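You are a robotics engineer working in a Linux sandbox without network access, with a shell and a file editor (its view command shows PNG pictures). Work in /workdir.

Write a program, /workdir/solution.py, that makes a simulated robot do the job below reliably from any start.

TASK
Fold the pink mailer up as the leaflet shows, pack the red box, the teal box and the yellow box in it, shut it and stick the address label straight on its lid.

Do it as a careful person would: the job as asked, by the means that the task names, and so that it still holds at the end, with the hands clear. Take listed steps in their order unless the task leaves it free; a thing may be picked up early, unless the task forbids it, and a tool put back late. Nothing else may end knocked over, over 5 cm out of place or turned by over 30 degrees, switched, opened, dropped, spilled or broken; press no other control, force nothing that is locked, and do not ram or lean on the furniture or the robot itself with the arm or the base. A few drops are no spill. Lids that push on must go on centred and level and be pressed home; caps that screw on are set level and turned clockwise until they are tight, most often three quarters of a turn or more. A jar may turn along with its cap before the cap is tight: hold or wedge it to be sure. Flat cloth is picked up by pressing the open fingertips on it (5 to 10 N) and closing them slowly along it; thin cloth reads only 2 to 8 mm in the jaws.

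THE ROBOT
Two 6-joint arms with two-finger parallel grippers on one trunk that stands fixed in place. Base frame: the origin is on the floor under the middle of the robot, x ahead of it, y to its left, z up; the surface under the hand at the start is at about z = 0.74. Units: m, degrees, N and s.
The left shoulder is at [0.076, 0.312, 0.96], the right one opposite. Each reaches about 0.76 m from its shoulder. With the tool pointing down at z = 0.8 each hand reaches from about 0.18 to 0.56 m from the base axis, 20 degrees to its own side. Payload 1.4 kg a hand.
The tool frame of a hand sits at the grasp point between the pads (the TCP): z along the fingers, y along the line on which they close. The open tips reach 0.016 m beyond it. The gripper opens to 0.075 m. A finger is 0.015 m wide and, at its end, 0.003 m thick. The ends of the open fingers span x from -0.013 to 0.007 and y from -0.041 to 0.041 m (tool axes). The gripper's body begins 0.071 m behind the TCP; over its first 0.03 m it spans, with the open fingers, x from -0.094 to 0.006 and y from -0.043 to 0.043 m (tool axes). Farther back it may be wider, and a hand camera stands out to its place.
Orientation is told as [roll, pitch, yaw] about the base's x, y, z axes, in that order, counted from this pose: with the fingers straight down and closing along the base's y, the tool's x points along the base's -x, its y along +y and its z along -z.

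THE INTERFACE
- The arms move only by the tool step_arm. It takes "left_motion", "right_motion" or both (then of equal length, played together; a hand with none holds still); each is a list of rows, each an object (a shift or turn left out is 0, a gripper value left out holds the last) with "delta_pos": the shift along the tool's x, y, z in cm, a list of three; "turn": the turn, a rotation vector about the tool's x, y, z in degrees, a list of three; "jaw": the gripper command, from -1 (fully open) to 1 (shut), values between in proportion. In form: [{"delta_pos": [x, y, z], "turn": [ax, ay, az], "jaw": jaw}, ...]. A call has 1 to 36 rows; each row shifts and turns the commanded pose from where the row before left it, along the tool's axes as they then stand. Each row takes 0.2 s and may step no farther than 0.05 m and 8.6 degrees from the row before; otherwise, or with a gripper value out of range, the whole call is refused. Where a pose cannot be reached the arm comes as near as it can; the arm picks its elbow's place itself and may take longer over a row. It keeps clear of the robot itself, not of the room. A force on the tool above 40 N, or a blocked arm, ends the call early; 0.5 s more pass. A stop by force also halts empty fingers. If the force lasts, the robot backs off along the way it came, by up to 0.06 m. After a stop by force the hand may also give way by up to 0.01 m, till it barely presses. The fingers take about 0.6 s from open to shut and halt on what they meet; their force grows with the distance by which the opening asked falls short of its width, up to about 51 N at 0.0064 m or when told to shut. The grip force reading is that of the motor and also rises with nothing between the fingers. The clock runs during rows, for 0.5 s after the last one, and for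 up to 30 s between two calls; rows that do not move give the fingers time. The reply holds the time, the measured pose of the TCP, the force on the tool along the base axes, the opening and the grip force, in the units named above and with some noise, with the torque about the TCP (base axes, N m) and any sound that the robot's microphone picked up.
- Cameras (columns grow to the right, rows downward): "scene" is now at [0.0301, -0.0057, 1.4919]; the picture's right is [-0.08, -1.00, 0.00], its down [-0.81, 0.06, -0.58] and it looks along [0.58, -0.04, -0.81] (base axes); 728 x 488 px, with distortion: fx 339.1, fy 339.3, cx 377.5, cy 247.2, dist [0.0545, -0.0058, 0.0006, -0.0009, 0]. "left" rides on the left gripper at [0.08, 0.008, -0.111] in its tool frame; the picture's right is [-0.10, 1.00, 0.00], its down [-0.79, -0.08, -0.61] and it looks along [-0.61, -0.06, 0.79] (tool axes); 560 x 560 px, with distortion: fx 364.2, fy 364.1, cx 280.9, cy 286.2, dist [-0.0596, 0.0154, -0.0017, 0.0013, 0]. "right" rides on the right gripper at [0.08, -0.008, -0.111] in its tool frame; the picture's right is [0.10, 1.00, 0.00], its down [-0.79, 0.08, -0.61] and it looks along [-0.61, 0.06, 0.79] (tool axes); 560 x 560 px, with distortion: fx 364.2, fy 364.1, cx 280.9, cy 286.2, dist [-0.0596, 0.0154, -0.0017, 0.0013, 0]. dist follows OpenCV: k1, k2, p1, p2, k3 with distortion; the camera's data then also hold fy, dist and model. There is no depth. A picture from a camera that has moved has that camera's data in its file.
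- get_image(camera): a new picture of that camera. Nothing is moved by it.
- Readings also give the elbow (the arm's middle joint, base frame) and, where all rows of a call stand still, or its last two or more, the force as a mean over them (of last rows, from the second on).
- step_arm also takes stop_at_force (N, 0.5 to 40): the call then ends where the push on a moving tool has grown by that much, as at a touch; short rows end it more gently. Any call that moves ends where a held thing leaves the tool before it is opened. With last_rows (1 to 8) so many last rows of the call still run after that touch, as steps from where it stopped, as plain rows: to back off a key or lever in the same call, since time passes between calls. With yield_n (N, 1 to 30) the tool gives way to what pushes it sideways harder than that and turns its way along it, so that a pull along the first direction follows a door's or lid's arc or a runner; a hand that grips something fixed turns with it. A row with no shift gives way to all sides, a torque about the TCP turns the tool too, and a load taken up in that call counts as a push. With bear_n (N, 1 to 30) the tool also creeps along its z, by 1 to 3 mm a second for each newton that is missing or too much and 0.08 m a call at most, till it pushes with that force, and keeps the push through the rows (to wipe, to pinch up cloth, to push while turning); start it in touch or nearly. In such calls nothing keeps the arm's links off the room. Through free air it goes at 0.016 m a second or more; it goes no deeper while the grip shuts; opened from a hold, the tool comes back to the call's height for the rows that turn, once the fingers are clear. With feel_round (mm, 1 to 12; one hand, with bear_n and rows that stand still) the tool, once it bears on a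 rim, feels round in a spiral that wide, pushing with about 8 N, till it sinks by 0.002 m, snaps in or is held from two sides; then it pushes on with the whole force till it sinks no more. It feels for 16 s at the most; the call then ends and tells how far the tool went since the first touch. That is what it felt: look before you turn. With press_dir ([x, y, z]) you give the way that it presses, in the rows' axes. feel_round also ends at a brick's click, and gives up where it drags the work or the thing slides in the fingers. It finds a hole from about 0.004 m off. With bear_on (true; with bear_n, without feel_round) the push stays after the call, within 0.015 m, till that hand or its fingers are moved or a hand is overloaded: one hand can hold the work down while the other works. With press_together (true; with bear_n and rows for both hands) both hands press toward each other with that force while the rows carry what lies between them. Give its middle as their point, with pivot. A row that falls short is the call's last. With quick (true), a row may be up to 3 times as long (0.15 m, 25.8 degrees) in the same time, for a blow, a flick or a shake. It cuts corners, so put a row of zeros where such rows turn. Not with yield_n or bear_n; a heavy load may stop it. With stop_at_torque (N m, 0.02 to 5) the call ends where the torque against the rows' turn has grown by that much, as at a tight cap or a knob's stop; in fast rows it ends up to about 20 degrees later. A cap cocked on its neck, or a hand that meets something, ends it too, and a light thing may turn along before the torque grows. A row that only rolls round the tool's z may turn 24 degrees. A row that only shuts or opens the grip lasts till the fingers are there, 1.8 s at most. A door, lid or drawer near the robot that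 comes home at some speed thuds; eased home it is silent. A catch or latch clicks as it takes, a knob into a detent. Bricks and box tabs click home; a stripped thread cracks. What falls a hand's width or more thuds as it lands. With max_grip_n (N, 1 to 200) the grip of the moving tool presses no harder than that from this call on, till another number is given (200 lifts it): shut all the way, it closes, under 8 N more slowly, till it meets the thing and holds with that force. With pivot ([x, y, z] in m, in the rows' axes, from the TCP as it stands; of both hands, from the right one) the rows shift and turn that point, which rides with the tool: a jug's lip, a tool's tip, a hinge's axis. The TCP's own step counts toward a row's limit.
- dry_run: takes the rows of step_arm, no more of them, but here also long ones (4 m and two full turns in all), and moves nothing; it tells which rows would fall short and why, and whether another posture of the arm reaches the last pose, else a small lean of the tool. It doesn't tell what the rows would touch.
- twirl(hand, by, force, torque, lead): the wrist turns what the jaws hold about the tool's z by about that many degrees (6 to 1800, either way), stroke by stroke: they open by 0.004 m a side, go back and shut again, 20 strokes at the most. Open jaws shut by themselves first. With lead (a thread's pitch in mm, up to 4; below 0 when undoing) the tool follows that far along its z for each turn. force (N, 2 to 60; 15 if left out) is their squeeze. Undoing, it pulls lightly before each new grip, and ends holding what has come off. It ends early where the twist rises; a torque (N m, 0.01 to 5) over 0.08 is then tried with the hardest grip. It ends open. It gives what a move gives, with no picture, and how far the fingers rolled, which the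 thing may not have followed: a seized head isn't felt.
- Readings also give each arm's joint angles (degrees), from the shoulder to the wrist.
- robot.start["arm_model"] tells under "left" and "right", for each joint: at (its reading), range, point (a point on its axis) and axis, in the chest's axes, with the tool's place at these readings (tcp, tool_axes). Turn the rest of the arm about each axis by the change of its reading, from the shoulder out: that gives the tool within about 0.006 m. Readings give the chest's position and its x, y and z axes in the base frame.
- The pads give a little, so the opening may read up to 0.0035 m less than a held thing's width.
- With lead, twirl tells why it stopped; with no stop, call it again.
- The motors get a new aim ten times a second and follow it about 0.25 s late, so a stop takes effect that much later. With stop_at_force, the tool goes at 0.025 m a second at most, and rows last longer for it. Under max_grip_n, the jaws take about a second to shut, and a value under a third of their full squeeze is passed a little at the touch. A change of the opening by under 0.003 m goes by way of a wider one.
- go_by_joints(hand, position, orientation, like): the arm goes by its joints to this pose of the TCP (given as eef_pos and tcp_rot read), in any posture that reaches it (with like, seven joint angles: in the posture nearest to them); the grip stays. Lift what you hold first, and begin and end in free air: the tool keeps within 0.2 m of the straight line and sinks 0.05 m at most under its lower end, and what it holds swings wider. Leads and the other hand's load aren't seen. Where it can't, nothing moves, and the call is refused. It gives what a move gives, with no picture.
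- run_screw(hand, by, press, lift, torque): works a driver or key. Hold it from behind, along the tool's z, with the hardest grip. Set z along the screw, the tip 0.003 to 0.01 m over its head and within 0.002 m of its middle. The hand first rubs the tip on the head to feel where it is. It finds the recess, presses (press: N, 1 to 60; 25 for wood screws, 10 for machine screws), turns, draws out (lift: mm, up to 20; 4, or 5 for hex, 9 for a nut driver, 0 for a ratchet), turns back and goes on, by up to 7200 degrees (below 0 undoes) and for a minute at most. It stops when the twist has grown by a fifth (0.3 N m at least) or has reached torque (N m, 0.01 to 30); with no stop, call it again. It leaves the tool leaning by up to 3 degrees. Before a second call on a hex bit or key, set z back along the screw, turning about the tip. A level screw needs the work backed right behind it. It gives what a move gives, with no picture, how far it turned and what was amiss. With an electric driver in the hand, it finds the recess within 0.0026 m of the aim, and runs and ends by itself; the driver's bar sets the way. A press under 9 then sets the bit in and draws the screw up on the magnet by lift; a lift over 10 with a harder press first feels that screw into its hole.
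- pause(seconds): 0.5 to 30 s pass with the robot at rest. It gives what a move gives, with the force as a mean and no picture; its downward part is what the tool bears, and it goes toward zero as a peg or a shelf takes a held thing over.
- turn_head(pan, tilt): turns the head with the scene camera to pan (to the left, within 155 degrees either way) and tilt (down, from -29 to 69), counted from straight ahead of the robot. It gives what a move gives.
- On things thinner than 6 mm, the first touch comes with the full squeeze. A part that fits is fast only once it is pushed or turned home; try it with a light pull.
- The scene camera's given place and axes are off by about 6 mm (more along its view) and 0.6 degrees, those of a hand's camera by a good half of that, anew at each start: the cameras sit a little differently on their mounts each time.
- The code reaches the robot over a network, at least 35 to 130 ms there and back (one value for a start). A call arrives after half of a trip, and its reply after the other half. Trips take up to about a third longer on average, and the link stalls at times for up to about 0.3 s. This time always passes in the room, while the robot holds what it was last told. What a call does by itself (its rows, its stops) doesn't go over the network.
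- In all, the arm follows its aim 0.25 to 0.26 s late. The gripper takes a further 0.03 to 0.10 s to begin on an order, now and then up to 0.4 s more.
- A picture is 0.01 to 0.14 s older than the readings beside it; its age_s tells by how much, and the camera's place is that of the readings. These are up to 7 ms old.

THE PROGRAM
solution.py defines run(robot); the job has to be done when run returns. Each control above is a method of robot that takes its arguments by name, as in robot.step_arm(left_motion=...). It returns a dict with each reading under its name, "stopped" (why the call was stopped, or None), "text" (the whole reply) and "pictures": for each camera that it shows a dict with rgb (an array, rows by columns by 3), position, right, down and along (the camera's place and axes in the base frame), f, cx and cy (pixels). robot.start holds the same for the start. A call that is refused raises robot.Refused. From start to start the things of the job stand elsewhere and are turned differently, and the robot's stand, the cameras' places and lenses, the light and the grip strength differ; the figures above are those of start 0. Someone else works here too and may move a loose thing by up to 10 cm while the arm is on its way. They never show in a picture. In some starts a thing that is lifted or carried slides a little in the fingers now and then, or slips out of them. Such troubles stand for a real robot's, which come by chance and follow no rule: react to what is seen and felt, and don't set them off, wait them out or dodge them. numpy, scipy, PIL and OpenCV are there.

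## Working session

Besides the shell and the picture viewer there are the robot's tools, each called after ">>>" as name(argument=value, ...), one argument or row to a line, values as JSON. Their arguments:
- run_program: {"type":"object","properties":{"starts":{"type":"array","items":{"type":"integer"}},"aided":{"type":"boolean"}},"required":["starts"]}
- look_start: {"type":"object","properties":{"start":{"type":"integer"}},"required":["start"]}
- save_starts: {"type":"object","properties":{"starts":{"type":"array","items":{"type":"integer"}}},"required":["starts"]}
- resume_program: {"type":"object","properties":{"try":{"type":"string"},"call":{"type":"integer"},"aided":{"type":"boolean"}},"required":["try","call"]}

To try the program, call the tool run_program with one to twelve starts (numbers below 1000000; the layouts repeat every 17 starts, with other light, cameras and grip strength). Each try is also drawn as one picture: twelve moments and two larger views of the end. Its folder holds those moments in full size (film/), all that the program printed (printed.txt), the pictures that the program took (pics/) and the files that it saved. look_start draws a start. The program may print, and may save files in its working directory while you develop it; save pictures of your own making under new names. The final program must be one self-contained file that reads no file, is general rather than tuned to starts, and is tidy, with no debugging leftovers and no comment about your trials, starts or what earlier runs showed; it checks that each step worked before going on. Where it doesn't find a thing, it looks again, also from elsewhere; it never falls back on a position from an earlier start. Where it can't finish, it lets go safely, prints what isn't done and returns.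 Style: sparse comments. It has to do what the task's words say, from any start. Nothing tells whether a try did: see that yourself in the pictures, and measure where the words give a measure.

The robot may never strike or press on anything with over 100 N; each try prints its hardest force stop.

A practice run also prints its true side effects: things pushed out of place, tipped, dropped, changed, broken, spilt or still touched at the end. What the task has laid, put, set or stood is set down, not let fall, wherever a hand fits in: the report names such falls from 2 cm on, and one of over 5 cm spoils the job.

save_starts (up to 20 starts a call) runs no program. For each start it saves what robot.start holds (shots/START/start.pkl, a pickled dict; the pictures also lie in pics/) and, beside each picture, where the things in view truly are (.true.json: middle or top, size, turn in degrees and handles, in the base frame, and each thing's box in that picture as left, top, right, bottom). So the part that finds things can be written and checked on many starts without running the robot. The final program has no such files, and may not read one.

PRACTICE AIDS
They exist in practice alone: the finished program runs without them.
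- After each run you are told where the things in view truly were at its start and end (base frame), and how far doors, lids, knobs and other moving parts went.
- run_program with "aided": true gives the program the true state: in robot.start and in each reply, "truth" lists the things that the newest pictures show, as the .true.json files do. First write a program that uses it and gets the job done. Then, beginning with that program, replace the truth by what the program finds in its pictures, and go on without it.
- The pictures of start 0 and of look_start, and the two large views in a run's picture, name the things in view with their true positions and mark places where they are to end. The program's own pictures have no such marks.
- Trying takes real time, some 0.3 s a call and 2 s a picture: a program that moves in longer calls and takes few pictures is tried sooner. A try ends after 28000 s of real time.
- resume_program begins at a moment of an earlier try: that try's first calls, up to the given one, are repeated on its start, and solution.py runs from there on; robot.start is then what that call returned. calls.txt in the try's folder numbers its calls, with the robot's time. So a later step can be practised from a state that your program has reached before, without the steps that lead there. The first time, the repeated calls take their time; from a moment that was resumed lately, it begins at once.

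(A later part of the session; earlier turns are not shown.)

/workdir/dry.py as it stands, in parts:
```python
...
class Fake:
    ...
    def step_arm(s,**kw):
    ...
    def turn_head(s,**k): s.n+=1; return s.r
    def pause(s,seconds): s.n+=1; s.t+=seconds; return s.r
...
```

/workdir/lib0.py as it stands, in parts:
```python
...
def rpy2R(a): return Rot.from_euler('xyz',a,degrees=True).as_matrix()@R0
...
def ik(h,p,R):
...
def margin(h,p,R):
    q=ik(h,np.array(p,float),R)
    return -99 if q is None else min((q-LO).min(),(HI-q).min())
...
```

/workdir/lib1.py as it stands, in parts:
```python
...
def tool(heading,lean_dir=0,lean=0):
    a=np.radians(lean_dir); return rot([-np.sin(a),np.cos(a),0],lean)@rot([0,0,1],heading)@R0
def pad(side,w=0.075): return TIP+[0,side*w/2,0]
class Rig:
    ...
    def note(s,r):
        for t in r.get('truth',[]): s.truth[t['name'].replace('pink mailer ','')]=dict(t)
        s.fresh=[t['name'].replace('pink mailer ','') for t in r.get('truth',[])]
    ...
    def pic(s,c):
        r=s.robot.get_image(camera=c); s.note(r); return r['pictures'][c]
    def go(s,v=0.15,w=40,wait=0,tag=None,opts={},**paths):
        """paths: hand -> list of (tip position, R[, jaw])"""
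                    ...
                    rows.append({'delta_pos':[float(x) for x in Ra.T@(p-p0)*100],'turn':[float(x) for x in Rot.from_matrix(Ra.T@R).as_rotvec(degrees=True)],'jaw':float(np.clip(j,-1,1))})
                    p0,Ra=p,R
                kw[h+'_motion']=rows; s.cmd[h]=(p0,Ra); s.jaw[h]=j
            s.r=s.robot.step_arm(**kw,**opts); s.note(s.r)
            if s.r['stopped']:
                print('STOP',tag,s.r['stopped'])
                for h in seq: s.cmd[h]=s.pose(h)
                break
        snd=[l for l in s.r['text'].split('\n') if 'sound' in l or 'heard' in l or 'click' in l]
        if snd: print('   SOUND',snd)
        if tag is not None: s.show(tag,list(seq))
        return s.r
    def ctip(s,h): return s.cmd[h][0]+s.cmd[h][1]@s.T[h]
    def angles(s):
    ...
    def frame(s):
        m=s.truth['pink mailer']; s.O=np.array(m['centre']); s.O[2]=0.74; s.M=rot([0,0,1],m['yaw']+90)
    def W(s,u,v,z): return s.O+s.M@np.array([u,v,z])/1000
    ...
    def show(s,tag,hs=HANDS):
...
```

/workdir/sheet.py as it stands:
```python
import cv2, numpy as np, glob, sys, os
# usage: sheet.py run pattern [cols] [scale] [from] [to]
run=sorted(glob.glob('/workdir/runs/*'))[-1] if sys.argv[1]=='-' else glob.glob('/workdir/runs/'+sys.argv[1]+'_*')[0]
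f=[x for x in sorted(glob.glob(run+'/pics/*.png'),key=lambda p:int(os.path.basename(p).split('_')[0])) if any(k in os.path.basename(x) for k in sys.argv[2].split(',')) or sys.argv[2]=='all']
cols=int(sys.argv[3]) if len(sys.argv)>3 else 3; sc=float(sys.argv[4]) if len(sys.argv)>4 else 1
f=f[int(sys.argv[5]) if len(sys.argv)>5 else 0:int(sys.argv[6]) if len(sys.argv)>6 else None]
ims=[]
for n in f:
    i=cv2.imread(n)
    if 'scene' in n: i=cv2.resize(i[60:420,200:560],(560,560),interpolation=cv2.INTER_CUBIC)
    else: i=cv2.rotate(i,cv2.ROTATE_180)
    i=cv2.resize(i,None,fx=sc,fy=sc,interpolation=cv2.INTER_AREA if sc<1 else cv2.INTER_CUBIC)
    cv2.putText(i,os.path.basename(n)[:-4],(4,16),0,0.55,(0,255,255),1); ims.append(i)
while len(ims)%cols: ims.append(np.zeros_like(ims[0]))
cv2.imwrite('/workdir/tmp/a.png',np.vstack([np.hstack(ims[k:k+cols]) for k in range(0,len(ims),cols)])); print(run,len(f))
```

>>> run_program(
  starts=[0],
  aided=true,
)

```text
start 0: the program ran to its end; ended at 47 s after 37 calls; force stops 0; side effects: gift mailer is still touched; picture: runs/007_start0/film.png
truly, at the start (base frame, m): pink mailer middle [0.481, -0.059, 0.741], turned -115.0 degrees; red box middle [0.594, 0.277, 0.759], turned -89.0 degrees; pink mailer inside top [0.485, -0.061, 0.742], turned -115.0 degrees; teal box middle [0.509, 0.276, 0.76], turned -89.0 degrees; yellow box middle [0.424, 0.275, 0.759], turned -89.0 degrees; address label middle [0.445, -0.393, 0.815], turned -78.0 degrees; pink mailer right front ear middle [0.356, -0.125, 0.741], turned to -0.0 degrees (shut 90.0, open 0.0); pink mailer front wall middle [0.403, -0.022, 0.741], turned to 0.0 degrees (shut 90.0, open 0.0); pink mailer right outer wall middle [0.429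, -0.169, 0.741], turned to -0.0 degrees (shut 90.0, open 0.0); pink mailer right wall top middle [0.415, -0.2, 0.741], turned to 0.0 degrees (shut 90.0, open 0.0); pink mailer right inner wall middle [0.401, -0.229, 0.741], turned to 0.0 degrees (shut 90.0, open 0.0); pink mailer right back ear middle [0.51, -0.198, 0.741], turned to 0.0 degrees (shut 90.0, open 0.0); pink mailer left front ear middle [0.452, 0.08, 0.741], turned to -0.0 degrees (shut 90.0, open 0.0); pink mailer back wall middle [0.56, -0.096, 0.741], turned to -0.0 degrees (shut 90.0, open 0.0); pink mailer left outer wall middle [0.533, 0.051, 0.741], turned to -0.0 degrees (shut 90.0, open 0.0); pink mailer left wall top middle [0.548, 0.081, 0.741], turned to 0.0 degrees (shut 90.0, open 0.0)
truly, at the end (base frame, m): pink mailer middle [0.485, -0.063, 0.741], turned -116.0 degrees; pink mailer inside top [0.489, -0.065, 0.742], turned -116.0 degrees; yellow box middle [0.424, 0.275, 0.759], turned -89.0 degrees; address label middle [0.445, -0.393, 0.815], turned -78.0 degrees; pink mailer left outer wall middle [0.538, 0.047, 0.741], turned to 0.0 degrees (shut 90.0, open 0.0); pink mailer left back ear middle [0.611, 0.002, 0.741], turned to 0.0 degrees (shut 90.0, open 0.0); pink mailer left wall top middle [0.553, 0.077, 0.741], turned to -0.0 degrees (shut 90.0, open 0.0); pink mailer front wall middle [0.407, -0.025, 0.741], turned to 0.0 degrees (shut 90.0, open 0.0); pink mailer back wall middle [0.563, -0.101, 0.741], turned to 0.0 degrees (shut 90.0, open 0.0); pink mailer right front ear middle [0.359, -0.127, 0.741], turned to -0.0 degrees (shut 90.0, open 0.0); pink mailer left front ear middle [0.457, 0.076, 0.741], turned to 0.0 degrees (shut 90.0, open 0.0); pink mailer left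 inner wall middle [0.567, 0.106, 0.741], turned to -0.0 degrees (shut 90.0, open 0.0); pink mailer left lid wing middle [0.688, -0.044, 0.741], turned to 0.0 degrees (shut 90.0, open 0.0); pink mailer lid middle [0.641, -0.138, 0.741], turned to -0.0 degrees (shut 90.0, open 0.0); pink mailer right outer wall middle [0.432, -0.173, 0.741], turned to -0.0 degrees (shut 90.0, open 0.0); pink mailer tuck flap middle [0.715, -0.174, 0.741], turned to 0.0 degrees (shut 90.0, open 0.0)
truly, parts that move: pink mailer right front ear turns from 90 (shut) to 0 (open) degrees: -0 at the start, -0 to -0 on the way, -0 at the end; pink mailer front wall turns from 90 (shut) to 0 (open) degrees: 0 at the start, 0 to 0 on the way, 0 at the end; pink mailer right outer wall turns from 90 (shut) to 0 (open) degrees: -0 at the start, -0 to -0 on the way, -0 at the end; pink mailer right wall top turns from 90 (shut) to 0 (open) degrees: 0 at the start, 0 to 0 on the way, 0 at the end; pink mailer right inner wall turns from 90 (shut) to 0 (open) degrees: 0 at the start, 0 to 0 on the way, 0 at the end; pink mailer right back ear turns from 90 (shut) to 0 (open) degrees: 0 at the start, 0 to 0 on the way, 0 at the end; pink mailer left front ear turns from 90 (shut) to 0 (open) degrees: -0 at the start, -0 to -0 on the way, 0 at the end; pink mailer back wall turns from 90 (shut) to 0 (open) degrees: -0 at the start, -0 to -0 on the way, 0 at the end
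above  l c[30 60 40] m[30.3 63.2 47.2] e[0 0 1] F[-1.8 0.6 0.4] | M[0 0 1] -115/0 
down  l c[30 60 -20] m[41.3 61. 8.4] e[0 -2 1] F[-2.5 0.2 4.7] | M[4 -1 1] -116/0 
above  r c[-132 -40 40] m[-131.6 -41.7 43.9] e[1 0 -1] F[-0.7 -2.4 0.7] | M[5 -1 1] -116/0 
down  r c[-132 -40 10] m[-131.3 -38.3 18.4] e[1 0 0] F[0.4 0.4 0.4] | M[5 -2 1] -116/0 
down  r c[-132 -40 0] m[-131.8 -36.9 7.6] e[1 0 0] F[0.7 -0.4 0.8] | M[5 -2 1] -116/0 
down  r c[-132 -40 -5] m[-132.3 -37.1 2. ] e[1 0 0] F[0.8 -0.4 0.6] | M[5 -2 1] -116/0 
down  r c[-132 -40 -10] m[-132.3 -37.  0.1] e[1 0 0] F[-0.1 -1.4 3.8] | M[5 -2 1] -116/0 
push  r c[-125 -40 -6] m[-129.5 -38.1 0.4] e[1 0 0] F[-0.7 0.3 -0.5] | M[5 -2 1] -116/0 
push  r c[-120 -40 -6] m[-126. -39.9 0.3] e[1 0 0] F[-0.1 -0.6 0. ] | M[5 -2 1] -116/0 
push  r c[-115 -40 -6] m[-125.2 -40.2 0.4] e[0 1 0] F[-2.7 -0.9 2.9] | M[5 -2 1] -116/0 
push  r c[-110 -40 -6] m[-125.1 -40.2 0.4] e[0 1 0] F[-2.3 -1.4 2. ] | M[5 -2 1] -116/0 
push  r c[-105 -40 -6] m[-125.1 -40.2 0.4] e[0 1 0] F[-1.7 -0.8 2.1] | M[5 -2 1] -116/0 
push  r c[-100 -40 -6] m[-125. -40.1 0.4] e[0 1 0] F[-2. -1.9 3.1] | M[5 -2 1] -116/0 
arc  r c[-102 -40 0] m[-125. -40.1 0.3] e[0 1 0] F[-2.1 -1.9 2.7] | M[5 -2 1] -116/0 
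arc  r c[-102 -40 4] m[-125. -40.1 0.3] e[0 1 0] F[-2.7 -1.4 3.1] | M[5 -2 1] -116/0 
arc  r c[-101 -40 8] m[-124.6 -40.3 0.4] e[0 1 0] F[-2.4 -1.1 1.8] | M[5 -2 1] -116/0 
arc  r c[-100 -40 12] m[-124.6 -40.3 0.4] e[0 1 0] F[-2.1 -0.7 2.1] | M[5 -2 1] -116/0 
arc  r c[-99 -40 16] m[-124.5 -39.9 0.3] e[0 1 0] F[-2.1 -0.4 1.8] | M[5 -2 1] -116/0 
arc  r c[-96 -40 23] m[-124.4 -39.9 0.3] e[0 1 0] F[-2. -1.5 1.1] | M[5 -2 1] -116/0 
arc  r c[-89 -40 33] m[-124.3 -39.9 0.3] e[0 1 0] F[-2.4 -0.9 1.8] | M[5 -2 1] -116/0 
arc  r c[-79 -40 40] m[-124.3 -39.9 0.3] e[0 1 0] F[-2.9 -1.8 1.5] | M[5 -2 1] -116/0 
arc  r c[-68 -40 44] m[-124.2 -39.8 0.3] e[0 1 0] F[-1.3 -1.3 1. ] | M[5 -2 1] -116/0 
arc  r c[-56 -40 46] m[-124.2 -39.8 0.3] e[0 1 0] F[-2. -0.6 2.3] | M[5 -2 1] -116/0 
arc  r c[-44 -40 44] m[-124.2 -39.8 0.3] e[0 1 0] F[-2. -1.4 2.3] | M[5 -2 1] -116/0 
away  r c[-120 -40 60] m[-185.5 -40.3 6. ] e[0 -1 0] F[0.6 0.9 -1. ] | M[5 -2 1] -116/0 
wait  | M[5 -2 1] -116/0 
wait  | M[5 -2 1] -116/0 
wait  | M[5 -2 1] -116/0
```

```bash
cd /workdir; python3 sheet.py - all 3 0.8 4
```

```text
/workdir/runs/007_start0 6
```

View /workdir/tmp/a.png

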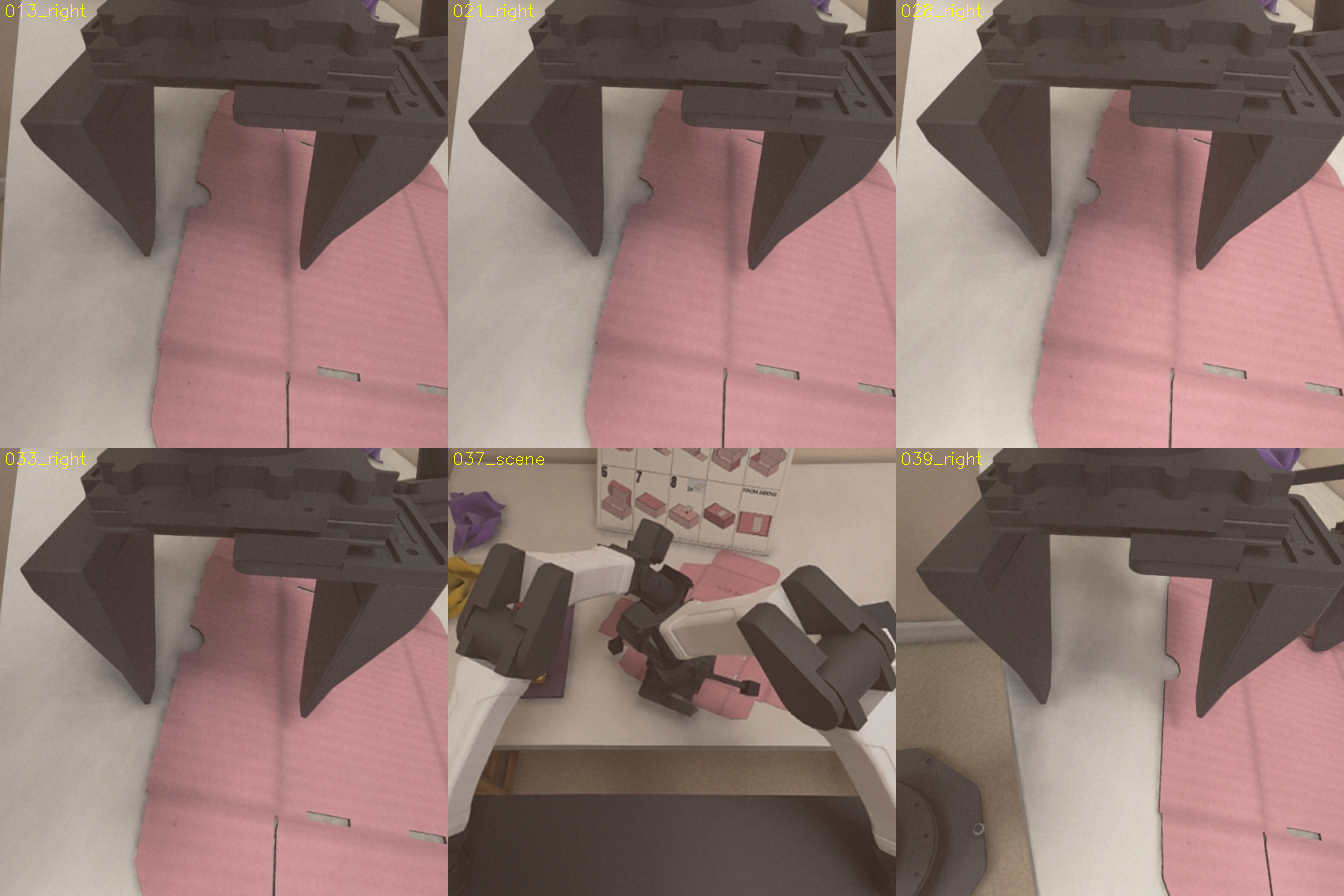

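```bash
cd /workdir; python3 - <<'EOF'
s=open('lib1.py').read()
s=s.replace("""        snd=[l for l in s.r['text'].split('\\n') if 'sound' in l or 'heard' in l or 'click' in l]
        if snd: print('   SOUND',snd)
""","""            s.extra(tag)
""")
s=s.replace("    def ctip(","""    def extra(s,tag=None):
        known=('clock','left_','right_','chest','head pan','left joints allow','right joints allow')
        x=[l for l in s.r['text'].split('\\n') if not l.startswith(known)]
        if x: print('   >>',tag,x)
    def ctip(""")
open('lib1.py','w').write(s)
EOF
cat > body.py <<'EOF'
def run(robot):
    g=Rig(robot); g.frame(); W=g.W; M=g.M
    g.T['right']=pad(1)
    print(robot.start['text'])
    for d in ([0,-3,0],[-3,0,0],[0,0,-3],[-20,0,0],[0,-20,0],[0,0,-20],[20,0,0]):
        print(d,robot.dry_run(right_motion=[{'delta_pos':d}])['text'])
    r=robot.step_arm(right_motion=[{'delta_pos':[0,-1,0]}]*3)
    print(r['text'],r.keys())
EOF
./mk; sed -n 8,20p runs/007_start0/calls.txt
```

```text
20:16:33
8 16.7 s step_arm
9 17.8 s step_arm
10 19.0 s step_arm
11 19.0 s get_image
12 20.4 s step_arm
13 21.5 s step_arm
14 22.7 s step_arm
15 23.4 s step_arm
16 24.1 s step_arm
17 24.9 s step_arm
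18 24.9 s get_image
19 25.7 s step_arm
20 26.4 s step_arm
```

>>> resume_program(
  try="007_start0",
  call=12,
  aided=true,
)

```text
start 0: the program ran to its end; ended at 22 s after 8 calls; force stops 0; side effects: gift mailer is still touched; picture: runs/008_start0/film.png
truly, at the start (base frame, m): pink mailer middle [0.481, -0.059, 0.741], turned -115.0 degrees; red box middle [0.594, 0.277, 0.759], turned -89.0 degrees; pink mailer inside top [0.485, -0.061, 0.742], turned -115.0 degrees; teal box middle [0.509, 0.276, 0.76], turned -89.0 degrees; yellow box middle [0.424, 0.275, 0.759], turned -89.0 degrees; address label middle [0.445, -0.393, 0.815], turned -78.0 degrees; pink mailer right front ear middle [0.356, -0.125, 0.741], turned to -0.0 degrees (shut 90.0, open 0.0); pink mailer front wall middle [0.403, -0.022, 0.741], turned to 0.0 degrees (shut 90.0, open 0.0); pink mailer right outer wall middle [0.429, -0.169, 0.741], turned to -0.0 degrees (shut 90.0, open 0.0); pink mailer right wall top middle [0.415, -0.2, 0.741], turned to 0.0 degrees (shut 90.0, open 0.0); pink mailer right inner wall middle [0.401, -0.229, 0.741], turned to 0.0 degrees (shut 90.0, open 0.0); pink mailer right back ear middle [0.51, -0.198, 0.741], turned to 0.0 degrees (shut 90.0, open 0.0); pink mailer left front ear middle [0.452, 0.08, 0.741], turned to -0.0 degrees (shut 90.0, open 0.0); pink mailer back wall middle [0.56, -0.096, 0.741], turned to -0.0 degrees (shut 90.0, open 0.0); pink mailer left outer wall middle [0.533, 0.051, 0.741], turned to -0.0 degrees (shut 90.0, open 0.0); pink mailer left wall top middle [0.548, 0.081, 0.741], turned to 0.0 degrees (shut 90.0, open 0.0)
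truly, at the end (base frame, m): pink mailer middle [0.485, -0.063, 0.741], turned -116.0 degrees; pink mailer inside top [0.488, -0.064, 0.742], turned -116.0 degrees; yellow box middle [0.424, 0.275, 0.759], turned -89.0 degrees; address label middle [0.445, -0.393, 0.815], turned -78.0 degrees; pink mailer front wall middle [0.407, -0.025, 0.741], turned to 0.0 degrees (shut 90.0, open 0.0); pink mailer left outer wall middle [0.538, 0.047, 0.741], turned to 0.0 degrees (shut 90.0, open 0.0); pink mailer left back ear middle [0.611, 0.002, 0.741], turned to 0.0 degrees (shut 90.0, open 0.0); pink mailer right front ear middle [0.359, -0.127, 0.741], turned to -0.0 degrees (shut 90.0, open 0.0); pink mailer left wall top middle [0.552, 0.077, 0.741], turned to -0.0 degrees (shut 90.0, open 0.0); pink mailer back wall middle [0.563, -0.1, 0.741], turned to 0.0 degrees (shut 90.0, open 0.0); pink mailer left front ear middle [0.457, 0.076, 0.741], turned to 0.0 degrees (shut 90.0, open 0.0); pink mailer left inner wall middle [0.566, 0.107, 0.741], turned to -0.0 degrees (shut 90.0, open 0.0); pink mailer right outer wall middle [0.432, -0.172, 0.741], turned to -0.0 degrees (shut 90.0, open 0.0); pink mailer right wall top middle [0.417, -0.202, 0.741], turned to 0.0 degrees (shut 90.0, open 0.0); pink mailer left lid wing middle [0.687, -0.043, 0.741], turned to 0.0 degrees (shut 90.0, open 0.0); pink mailer lid middle [0.64, -0.138, 0.741], turned to -0.0 degrees (shut 90.0, open 0.0)
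truly, parts that move: pink mailer right front ear turns from 90 (shut) to 0 (open) degrees: -0 at the start, -0 to -0 on the way, -0 at the end; pink mailer front wall turns from 90 (shut) to 0 (open) degrees: 0 at the start, 0 to 0 on the way, 0 at the end; pink mailer right outer wall turns from 90 (shut) to 0 (open) degrees: -0 at the start, -0 to -0 on the way, -0 at the end; pink mailer right wall top turns from 90 (shut) to 0 (open) degrees: 0 at the start, 0 to 0 on the way, 0 at the end; pink mailer right inner wall turns from 90 (shut) to 0 (open) degrees: 0 at the start, 0 to 0 on the way, 0 at the end; pink mailer right back ear turns from 90 (shut) to 0 (open) degrees: 0 at the start, 0 to 0 on the way, 0 at the end; pink mailer left front ear turns from 90 (shut) to 0 (open) degrees: -0 at the start, -0 to -0 on the way, 0 at the end; pink mailer back wall turns from 90 (shut) to 0 (open) degrees: -0 at the start, -0 to -0 on the way, 0 at the end
l turned by [-6.0, -14.0, 0.0] degrees about the base axes)
[-3, 0, 0] right hand would fall short: row 1 (row 1: the arm would meet the other arm; short by 0.025 m and 0.0 degrees; no clear posture reaches the last pose from here; it does with the tool turned by [-6.0, -14.0, 0.0] degrees about the base axes)
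[0, 0, -3] every row is in reach
[-20, 0, 0] right hand would fall short: row 1 (row 1: the arm would meet the other arm; short by 0.195 m and 0.0 degrees; no clear posture reaches the last pose from here; it does with the tool turned by [10.0, -28.0, 5.0] degrees about the base axes)
[0, -20, 0] right hand would fall short: row 1 (row 1: the arm would meet the other arm; short by 0.191 m and 0.0 degrees; another posture of the arm reaches the last pose)
[0, 0, -20] right hand would fall short: row 1 (row 1: the arm would meet the other arm; short by 0.124 m and 0.0 degrees; no clear posture reaches the last pose from here; it does with the tool turned by [6.0, 14.0, 0.0] degrees about the base axes)
[20, 0, 0] every row is in reach
clock: 21.6
left_eef_pos: [0.5383, -0.0115, 0.7595]
left_tcp_rot: [-13.4, -34.9, -40.4]
left_wrist_force: [-1.2, 2.1, 6.7]
left_torque: [0.04, 0.05, 0.03]
left_grip_width: 0.0
left_grasp_force: 39.6
left_joint angles: [28.0, 61.9, 0.0, 66.2, 20.1, 69.7, -10.8]
left_elbow: [0.2828, 0.1811, 1.0838]
right_eef_pos: [0.3815, -0.0601, 0.766]
right_tcp_rot: [-14.6, -0.6, 64.9]
right_wrist_force: [-1.7, -0.7, 0.0]
right_torque: [0.05, 0.01, -0.03]
right_grip_width: 0.0749
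right_grasp_force: 0.1
right_joint angles: [44.5, 45.4, 0.0, 93.3, 35.5, 103.5, -21.1]
right_elbow: [0.2079, -0.1539, 1.145]
right hand out of reach, approached as far as the arm can: row 2 (row 2: the arm would meet the other arm; short by 0.01 m and 0.0 degrees)
right joints allow a turn about the tool's z of: [0.0, -100.0]
chest position: [0.0, 0.0001, 0.96]
chest axes: [[1.0, 0.0, 0.0001], [0.0, 1.0, 0.0], [-0.0001, 0.0, 1.0]]
head pan, tilt: [0.0, 61.9] dict_keys(['stopped', 'text', 'clock', 'left_eef_pos', 'left_tcp_rot', 'left_wrist_force', 'left_torque', 'left_grip_width', 'left_grasp_force', 'left_joint angles', 'left_elbow', 'right_eef_pos', 'right_tcp_rot', 'right_wrist_force', 'right_torque', 'right_grip_width', 'right_grasp_force', 'right_joint angles', 'right_elbow', 'right hand out of reach, approached as far as the arm can', "right joints allow a turn about the tool's z of", 'chest position', 'chest axes', 'head pan, tilt', 'truth', 'pictures'])
```

```bash
cd /workdir; cat > body.py <<'EOF'
import re
def run(robot):
    g=Rig(robot); g.frame()
    D=rpy2R([0,0,0])
    rng=np.random.default_rng(0); out=[]
    def row(h,p0,Ra,p,R): return {'delta_pos':[float(x) for x in Ra.T@(p-p0)*100],'turn':[float(x) for x in Rot.from_matrix(Ra.T@R).as_rotvec(degrees=True)]}
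    for jaw in (1,-1):
        g.go(left=([0.3,0.35,0.92],D,jaw),right=([0.3,-0.35,0.92],D,jaw),v=0.22,wait=3)
        n=0
        while n<260:
            plat=n>=200
            RL=tool(rng.uniform(-130,60),rng.uniform(60,200),rng.uniform(0,45)); RR=tool(rng.uniform(-60,130),-rng.uniform(60,200),rng.uniform(0,45))
            pl=np.array([rng.uniform(.35,.45),0.05,rng.uniform(.76,.84)]); pr=np.array([pl[0]+rng.uniform(-.08,.08),-0.25,rng.uniform(.76,.84)]); d=np.array([0,0.35,0])
            if plat: pl=np.array([.35,.35,.85]); pr=np.array([.36,rng.uniform(-.2,-.05),rng.uniform(.76,.84)]); d=np.array([-0.2,0,0]); RL=D
            if min(margin('left',pl,RL),margin('right',pr,RR),margin('right',pr+d*0.7,RR))<3: continue
            n+=1
            t=robot.dry_run(left_motion=[row('left',*g.cmd['left'],pl,RL),row('left',pl,RL,pl,RL)],right_motion=[row('right',*g.cmd['right'],pr,RR),row('right',pr,RR,pr+d,RR)])['text']
            out.append((jaw,pl,RL,pr,RR,d,t))
    pickle.dump(out,open('probe.pkl','wb'))
    for o in out[:3]+out[-3:]: print(o[-1])
EOF
./mk
```

```text
20:18:05
```

>>> run_program(
  starts=[0],
  aided=true,
)

```text
start 0: the program ran to its end; ended at 28 s after 522 calls; force stops 0; side effects: none; picture: runs/009_start0/film.png
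truly, at the start (base frame, m): pink mailer middle [0.481, -0.059, 0.741], turned -115.0 degrees; red box middle [0.594, 0.277, 0.759], turned -89.0 degrees; pink mailer inside top [0.485, -0.061, 0.742], turned -115.0 degrees; teal box middle [0.509, 0.276, 0.76], turned -89.0 degrees; yellow box middle [0.424, 0.275, 0.759], turned -89.0 degrees; address label middle [0.445, -0.393, 0.815], turned -78.0 degrees; pink mailer right front ear middle [0.356, -0.125, 0.741], turned to -0.0 degrees (shut 90.0, open 0.0); pink mailer front wall middle [0.403, -0.022, 0.741], turned to 0.0 degrees (shut 90.0, open 0.0); pink mailer right outer wall middle [0.429, -0.169, 0.741], turned to -0.0 degrees (shut 90.0, open 0.0); pink mailer right wall top middle [0.415, -0.2, 0.741], turned to 0.0 degrees (shut 90.0, open 0.0); pink mailer right inner wall middle [0.401, -0.229, 0.741], turned to 0.0 degrees (shut 90.0, open 0.0); pink mailer right back ear middle [0.51, -0.198, 0.741], turned to 0.0 degrees (shut 90.0, open 0.0); pink mailer left front ear middle [0.452, 0.08, 0.741], turned to -0.0 degrees (shut 90.0, open 0.0); pink mailer back wall middle [0.56, -0.096, 0.741], turned to -0.0 degrees (shut 90.0, open 0.0); pink mailer left outer wall middle [0.533, 0.051, 0.741], turned to -0.0 degrees (shut 90.0, open 0.0); pink mailer left wall top middle [0.548, 0.081, 0.741], turned to 0.0 degrees (shut 90.0, open 0.0)
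truly, at the end (base frame, m): pink mailer middle [0.481, -0.059, 0.741], turned -115.0 degrees; red box middle [0.594, 0.277, 0.759], turned -89.0 degrees; pink mailer inside top [0.485, -0.061, 0.742], turned -115.0 degrees; teal box middle [0.509, 0.276, 0.76], turned -89.0 degrees; yellow box middle [0.424, 0.275, 0.759], turned -89.0 degrees; address label middle [0.445, -0.393, 0.815], turned -78.0 degrees; pink mailer right inner wall middle [0.401, -0.229, 0.741], turned to 0.0 degrees (shut 90.0, open 0.0); label feeder middle [0.487, -0.383, 0.777], turned -78.0 degrees; pink mailer right wall top middle [0.415, -0.2, 0.741], turned to 0.0 degrees (shut 90.0, open 0.0); purple gift board middle [0.509, 0.276, 0.745], turned -89.0 degrees; pink mailer right outer wall middle [0.429, -0.169, 0.741], turned to -0.0 degrees (shut 90.0, open 0.0); pink mailer right front ear middle [0.356, -0.125, 0.741], turned to -0.0 degrees (shut 90.0, open 0.0); pink mailer right back ear middle [0.51, -0.198, 0.741], turned to 0.0 degrees (shut 90.0, open 0.0); pink mailer left front ear middle [0.452, 0.08, 0.741], turned to -0.0 degrees (shut 90.0, open 0.0); pink mailer right lid wing middle [0.593, -0.229, 0.741], turned to 0.0 degrees (shut 90.0, open 0.0); pink mailer front wall middle [0.403, -0.022, 0.741], turned to 0.0 degrees (shut 90.0, open 0.0)
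truly, parts that move: pink mailer right front ear turns from 90 (shut) to 0 (open) degrees: -0 at the start, -0 to -0 on the way, -0 at the end; pink mailer front wall turns from 90 (shut) to 0 (open) degrees: 0 at the start, 0 to 0 on the way, 0 at the end; pink mailer right outer wall turns from 90 (shut) to 0 (open) degrees: -0 at the start, -0 to -0 on the way, -0 at the end; pink mailer right wall top turns from 90 (shut) to 0 (open) degrees: 0 at the start, 0 to 0 on the way, 0 at the end; pink mailer right inner wall turns from 90 (shut) to 0 (open) degrees: 0 at the start, 0 to 0 on the way, 0 at the end; pink mailer right back ear turns from 90 (shut) to 0 (open) degrees: 0 at the start, 0 to 0 on the way, 0 at the end; pink mailer left front ear turns from 90 (shut) to 0 (open) degrees: -0 at the start, -0 to -0 on the way, -0 at the end; pink mailer back wall turns from 90 (shut) to 0 (open) degrees: -0 at the start, -0 to -0 on the way, -0 at the end
right hand would fall short: row 2 (row 2: the arm would meet the other arm; short by 0.013 m and 0.0 degrees; another posture of the arm reaches the last pose)
every row is in reach
right hand would fall short: row 2 (row 2: the arm would meet the other arm; short by 0.152 m and 0.0 degrees; no clear posture reaches the last pose from here; it does with the tool turned by [13.0, -7.0, 2.0] degrees about the base axes)
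right hand would fall short: row 2 (row 2: the arm would meet the robot's body; short by 0.079 m and 0.0 degrees; no clear posture reaches the last pose from here)
right hand would fall short: row 2 (row 2: the arm would meet the robot's body; short by 0.048 m and 0.0 degrees; no clear posture reaches the last pose from here)
right hand would fall short: row 2 (row 2: the arm would meet the robot's body; short by 0.036 m and 0.0 degrees; no clear posture reaches the last pose from here)
```

```bash
cd /workdir; cat > geo.py <<'EOF'
# geometric model of the hands and the mailer, for planning only
from lib0 import *
from scipy.spatial import cKDTree, ConvexHull
def rot(axis,deg): return Rot.from_rotvec(np.array(axis,float)/np.linalg.norm(axis)*np.radians(deg)).as_matrix()
def surf(V,step=0.004):
    V=np.array(V,float); H=ConvexHull(V); out=[]
    for a,b,c in V[H.simplices]:
        n=int(np.ceil(max(np.linalg.norm(b-a),np.linalg.norm(c-a),np.linalg.norm(b-c))/step)); i,j=np.meshgrid(np.arange(n+1),np.arange(n+1)); k=i+j<=n
        out.append(a+np.outer(i[k]/n,b-a)+np.outer(j[k]/n,c-a))
    P=np.vstack(out); _,ix=np.unique(np.round(P/step*1.3).astype(int),axis=0,return_index=True)
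    return np.vstack([V[H.vertices],P[ix]])
def box(x,y,z): return np.array([[a,b,c] for a in x for b in y for c in z])
def cyl(p,q,r):
    p=np.array(p,float);q=np.array(q,float);d=(q-p)/np.linalg.norm(q-p);a=np.cross(d,[.3,.5,.8]);a/=np.linalg.norm(a);b=np.cross(d,a)
    return np.array([e+r*(np.cos(t)*a+np.sin(t)*b) for e in(p,q) for t in np.arange(12)*np.pi/6])
PROF=[(0,-.007,.0025),(.026,-.028,.006),(.045,-.052,.014),(.056,-.075,.019),(.064,-.094,.022),(.087,-.094,.022)]
FING=[np.array([[x,y,0.016-h] for h,x0,t in PROF[i:i+2] for x in(x0,.007) for y in(0,t)]) for i in range(5)]
def camparts(s): 
    c=np.array([0.08,-0.008*s,-0.111]); al=np.array([-0.607,0.0607*s,0.792]); ri=np.array([0.0995*s,0.995,0]); dn=np.cross(al,ri)
    return [c+box([-.013,.013],[-.013,.013],[-.024,-0.002])@np.array([ri,dn,al]),cyl([-.02,0,-.125],c-al*.014,0.005)]
BODY=[box([-.094,.006],[-.043,.043],[-.071,-.101]),cyl([-.044,0,-.1],[-.044,0,-.15],.031)]
# wrist pieces in the frame (a5, lateral, tool z) at the wrist point
WR=[cyl([0,0,.02],[0,0,-.035],.031)]
# link 4 in the frame (a5, n, d) at the wrist point
L4=[cyl([.03,0,0],[.085,0,0],.031),box([.0,.07],[-.03,.03],[-.074,-.035]),cyl([0,-.04,-.0741],[0,.04,-.0741],.033)]
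# forearm in the frame (along, n, up) at the wrist pitch point
FA=[box([-.255,-.02],[-.028,.028],[-.028,.03])]
UA=[box([-.02,.29],[-.05,.05],[-.035,.035])]
_c={}
def S(key,L,step):
    if key not in _c: _c[key]=[surf(V,step) for V in L]
    return _c[key]
def parts(h,p,R,w,cloud=True):
    s=1 if h=='right' else -1; out={}
    f=(lambda k,L,st:S(k,L,st)) if cloud else (lambda k,L,st:L)
    for k,sd in (('f+',1),('f-',-1)): out[k]=[(V*[1,sd,1]+[0,sd*w/2,0])@R.T+p for V in f('f',FING,.003)]
    out['body']=[V@R.T+p for V in f('b',BODY,.005)]
    out['cam']=[V@R.T+p for V in f('c'+h,camparts(s),.004)]
    b=np.array([0.06,-0.3*s,0.96]); Wp=p-R@np.array([0.044,0,0.1662]); Wd=Wp-b
    a=np.arctan2(Wd[1],Wd[0]); u=np.array([np.cos(a),np.sin(a),0]); n=np.array([-np.sin(a),np.cos(a),0]); z=R[:,2]; Z=np.array([0,0,1.])
    ph=np.arctan2(-z[2],z@u); a5=np.sin(ph)*u+np.cos(ph)*Z; d=np.cos(ph)*u-np.sin(ph)*Z
    out['wrist']=[V@np.array([a5,np.cross(z,a5),z])+Wp for V in f('w',WR,.006)]
    out['l4']=[V@np.array([a5,n,d])+Wp for V in f('l4',L4,.006)]
    q=ik(h,p,R)
    if q is not None:
        fp=np.radians(q[1]+q[2]-90); al=np.cos(fp)*u-np.sin(fp)*Z; up=np.sin(fp)*u+np.cos(fp)*Z
        out['fore']=[V@np.array([al,n,up])+Wp-0.0741*d for V in f('fa',FA,.008)]
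        q2=np.radians(q[1]); al=np.sin(q2)*u+np.cos(q2)*Z
        out['upper']=[V@np.array([al,n,np.cross(al,n)])+b+0.02*u for V in f('ua',UA,.012)]
    return out
def cloud(h,p,R,w):
    o=parts(h,p,R,w); N=[];P=[]
    for k,L in o.items():
        for V in L: P.append(V); N+=[k]*len(V)
    return np.vstack(P),np.array(N)
def armdist(A,B):
    (P,N),(Q,K)=A,B; d,i=cKDTree(P).query(Q,distance_upper_bound=0.08); j=d.argmin()
    return (d[j],N[i[j]],K[j]) if np.isfinite(d[j]) else (0.08,'-','-')
EOF
cat > t.py <<'EOF'
from geo import *
import re,collections
out=pickle.load(open('runs/009_start0/probe.pkl','rb')); res=collections.defaultdict(list); pl_=[]
for jaw,pl,RL,pr,RR,d,t in out:
    m=re.match(r'right hand would fall short: row 2 \(row 2: the arm would meet (the other arm|the robot.s body); short by ([\d.]+)',t)
    if not m: continue
    p=pr+d*(1-float(m[2])/np.linalg.norm(d)); w=0.0 if jaw==1 else 0.075
    B=cloud('right',p,RR,w)
    if 'other' in m[1]:
        ds,a,b=armdist(cloud('left',pl,RL,w),B); res[tuple(sorted((a.rstrip('+-'),b.rstrip('+-'))))].append(round(ds*1000))
    else:
        P,N=B; k=(N!='upper')&(N!='fore'); P=P[k];N=N[k]
        pl_.append((P,N))
for k,v in sorted(res.items()): print(k,sorted(v))
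best=[]
for x in np.arange(.13,.19,.005):
  for zt in np.arange(.84,.91,.005):
    for zb in (0.5,0.76,0.78,0.8,0.82):
      ds=[]
      for P,N in pl_[::2]:
        P=P[P[:,0]<0.24]; e=np.c_[P[:,0]-x,np.maximum(P[:,2]-zt,zb-P[:,2])]; ds.append((np.linalg.norm(np.maximum(e,0),axis=1)+np.minimum(e.max(1),0)).min() if len(P) else 0.1)
      best.append((np.std(ds),x,zt,zb,np.mean(ds)))
print(np.array(sorted(best)[:6]))
EOF
python3 t.py
```

```text
('body', 'body') [0, 0, 0, 0, 0, 0, 0, 0, 0, 0, 0, 0, 0, 0, 0, 1, 1, 1, 1, 1, 1, 1, 1, 1, 1, 1, 1, 1, 1, 1, 1, 1, 2, 2, 3, 3, 3, 4, 4, 6, 8, 10]
('body', 'cam') [0, 0, 0, 0, 0, 0, 0, 0, 0, 0, 0, 1, 1, 1, 1, 1, 5, 11]
('body', 'f') [0, 0, 0, 0, 0, 0, 0, 0, 0, 0, 0, 0, 0, 0, 0, 0, 0, 0, 0, 0, 0, 0, 0, 0, 0, 0, 0, 0, 0, 0, 0, 0, 0, 0, 0, 0, 0, 0, 0, 0, 0, 0, 0, 0, 0, 0, 0, 0, 0, 0, 0, 0, 0, 0, 0, 0, 0, 0, 0, 0, 0, 0, 0, 0, 0, 0, 0, 0, 0, 0, 0, 0, 0, 0, 0, 0, 0, 0, 1, 1, 1, 1, 1, 1, 1, 1, 1, 1, 1, 1, 1, 1, 1, 1, 1, 1, 1, 1, 2, 3, 4, 5, 5, 5, 7, 10, 10]
('body', 'l4') [0, 0, 1, 1, 1, 1, 1, 1, 1, 3, 4, 6, 6, 7, 7, 9, 9]
('cam', 'cam') [1]
('cam', 'f') [0, 0, 0, 0, 0, 0, 0, 0, 1]
('cam', 'l4') [0, 1, 1, 2, 2, 2, 3, 7]
('cam', 'wrist') [0]
('f', 'f') [0, 0, 0, 0, 0, 0, 0, 0, 0, 0, 0, 0, 0, 0, 0, 0, 0, 0, 0, 0, 0, 0, 0, 0, 0, 0, 0, 0, 0, 0, 0, 0, 0, 0, 0, 0, 0, 0, 0, 0, 0, 0, 0, 0, 0, 0, 0, 0, 0, 0, 0, 0, 0, 0, 0, 0, 0, 0, 0, 0, 0, 0, 0, 0, 0, 0, 0, 0, 0, 0, 0, 0, 0, 0, 0, 0, 0, 0, 0, 0, 0, 0, 0, 0, 0, 0, 0, 0, 0, 0, 0, 0, 0, 0, 0, 1, 1, 1, 1, 2, 3]
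('f', 'l4') [1, 1, 4, 4, 6, 6]
('l4', 'l4') [1, 2, 3, 4, 4, 4, 4, 4, 5, 5, 5, 5, 5, 5, 5, 6, 6, 6, 6, 7, 7, 8, 8, 8, 8, 8, 8, 8, 9, 9, 9, 9, 9, 11, 11, 11, 11, 11, 12, 14]
('l4', 'wrist') [6, 13]
[[ 0.0032  0.17    0.865   0.82   -0.0072]
 [ 0.0032  0.185   0.88    0.8    -0.0222]
 [ 0.0032  0.17    0.865   0.5    -0.0072]
 [ 0.0032  0.17    0.865   0.76   -0.0072]
 [ 0.0032  0.17    0.865   0.78   -0.0072]
 [ 0.0032  0.17    0.865   0.8    -0.0072]]
```

```bash
cd /workdir; cat > t.py <<'EOF'
from geo import *
import re,collections
out=pickle.load(open('runs/009_start0/probe.pkl','rb')); res=collections.defaultdict(list)
for jaw,pl,RL,pr,RR,d,t in out[::2]:
    m=re.match(r'right hand would fall short: row 2 \(row 2: the arm would meet (the other arm); short by ([\d.]+)',t)
    if not m: continue
    L=np.linalg.norm(d); sg=L-float(m[2]); w=0.0 if jaw==1 else 0.075
    A=cloud('left',pl,RL,w); s=sg-0.1
    for it in range(25):
        ds,a,b=armdist(A,cloud('right',pr+d*s/L,RR,w))
        if ds<0.003: break
        s+=max(ds-0.001,0.002)
    res[(jaw,)+tuple(sorted((str(a).rstrip('+-'),str(b).rstrip('+-'))))].append(round((sg-s)*1000))
for k,v in sorted(res.items()): print(k,sorted(v))
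EOF
python3 t.py
```

```text
(-1, 'body', 'cam') [29]
(-1, 'body', 'f') [1, 1, 2, 7, 7, 8, 16, 23, 24, 26, 26, 30, 30, 31, 33, 56, 66, 70, 84]
(-1, 'body', 'l4') [-6, 6, 15, 16]
(-1, 'cam', 'cam') [45]
(-1, 'cam', 'f') [41, 49]
(-1, 'cam', 'l4') [-6, 0, 5]
(-1, 'f', 'f') [0, 3, 10, 10, 14, 15, 17, 19, 21, 21, 22, 22, 22, 25, 29, 29, 29, 30, 32, 32, 40, 41, 43, 45, 47, 48, 48, 51, 52, 57, 58, 58, 59, 59, 65, 68, 68, 74, 74, 79, 79, 83, 92, 97, 97, 100, 100, 100, 100]
(-1, 'f', 'l4') [-7]
(-1, 'l4', 'l4') [-15, -8, -5, -5, -5, -4, -3]
(1, 'body', 'body') [-3, -3, -2, -1, 1, 2, 3, 4, 6, 7, 7, 9, 9, 9, 11, 14, 16, 18, 20, 26, 27, 27, 34, 35, 40, 45, 49, 55, 58, 61, 98]
(1, 'body', 'cam') [0, 17, 26, 63]
(1, 'body', 'f') [-10, -6, -4, 3, 7, 8, 9, 10, 23, 24, 26, 27, 29, 32, 32, 32, 34, 45, 48, 53, 74]
(1, 'body', 'l4') [-7, -6, -2, 6, 32]
(1, 'cam', 'f') [9]
(1, 'cam', 'l4') [4, 9]
(1, 'f', 'f') [-5, 27, 51, 61, 68, 87]
(1, 'f', 'l4') [-5]
(1, 'l4', 'l4') [-14, -13, -12, -12, -10, -9, -9, -5, -4, -4, -3, -3, -3]
(1, 'l4', 'wrist') [-18, -8]
```

```bash
cd /workdir; cat >> geo.py <<'EOF'
def platdist(C):
    P,N=C; k=N!='upper'; P=P[k]; e=np.c_[P[:,0]-0.165,P[:,2]-0.862]
    d=np.linalg.norm(np.maximum(e,0),axis=1)+np.minimum(e.max(1),0); i=d.argmin(); return d[i],N[k][i]
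def tabledist(C):
    P,N=C; k=(N!='f+')&(N!='f-'); i=P[k,2].argmin(); return P[k][i,2]-0.74,N[k][i]
EOF
python3 - <<'EOF'
s=open('/workdir/dry.py').read()
s+='''    import geo
    worst={}
    for n,P,J in f.log:
        C={h:geo.cloud(h,*P[h],(1-J[h])/2*0.075) for h in P}
        for key,val,lim in [('arms',geo.armdist(C['left'],C['right']),0.012)]+[('plat '+h,geo.platdist(C[h]),0.01) for h in C]+[('table '+h,geo.tabledist(C[h]),0.005) for h in C]:
            if val[0]<lim and val[0]<worst.get((n,key),(9,))[0]: worst[(n,key)]=val
    for k,v in worst.items(): print(k,round(v[0]*1000),*v[1:])
'''
open('/workdir/dry.py','w').write(s)
EOF
cat > body.py <<'EOF'
def run(robot):
    g=Rig(robot); g.frame(); W=g.W; M=g.M
    D=rpy2R([0,0,0])
    g.go(left=([0.3,0.45,0.94],D,1),right=([0.3,-0.45,0.94],D,-1),v=0.22)
    robot.turn_head(pan=0,tilt=62)
    g.pic('scene')
    RL=M@tool(-70,100,25)
    g.go(left=(W(35,70,40),RL,1),tag='above')
    g.go(left=(W(35,70,-20),RL,1),v=0.04,wait=2,tag='down')
    RR=M@tool(90,210,20); g.T['right']=pad(1)
    g.go(right=(W(-132,-65,40),RR,-1),tag='above')
    for z in (0,-10):
        g.go(right=(W(-132,-65,z),RR),v=0.04,wait=2,tag='down')
    g.pic('right')
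    for u in (-120,-115,-110,-105,-100,-95):
        g.go(right=(W(u,-65,-7),RR),v=0.04,wait=2,tag='push')
    g.pic('right')
    for a in (0,5,10,15,20,30,45,60,75,90,105):
        r=42
        g.go(right=(W(-56-r*np.cos(np.radians(a)),-65,r*np.sin(np.radians(a))),RR),v=0.04,wait=2,tag='arc')
        if a in(20,60): g.pic('right')
    g.go(right=(W(-100,-65,50),RR),v=0.04,wait=2,tag='away')
    g.pic('right')
    for i in range(3):
        g.r=robot.pause(seconds=3); g.note(g.r); g.show('wait',[])
EOF
./mk; python3 dry.py 0
```

```text
20:24:21
!! margin left -99 above
!! margin left -99 down
calls 34 time 48
```

```bash
cd /workdir; sed -i 's/RL=M@tool(-70,100,25)/RL=M@tool(-70,110,15)/' body.py; ./mk; python3 dry.py 10
```

```text
20:24:36

calls 34 time 48
```

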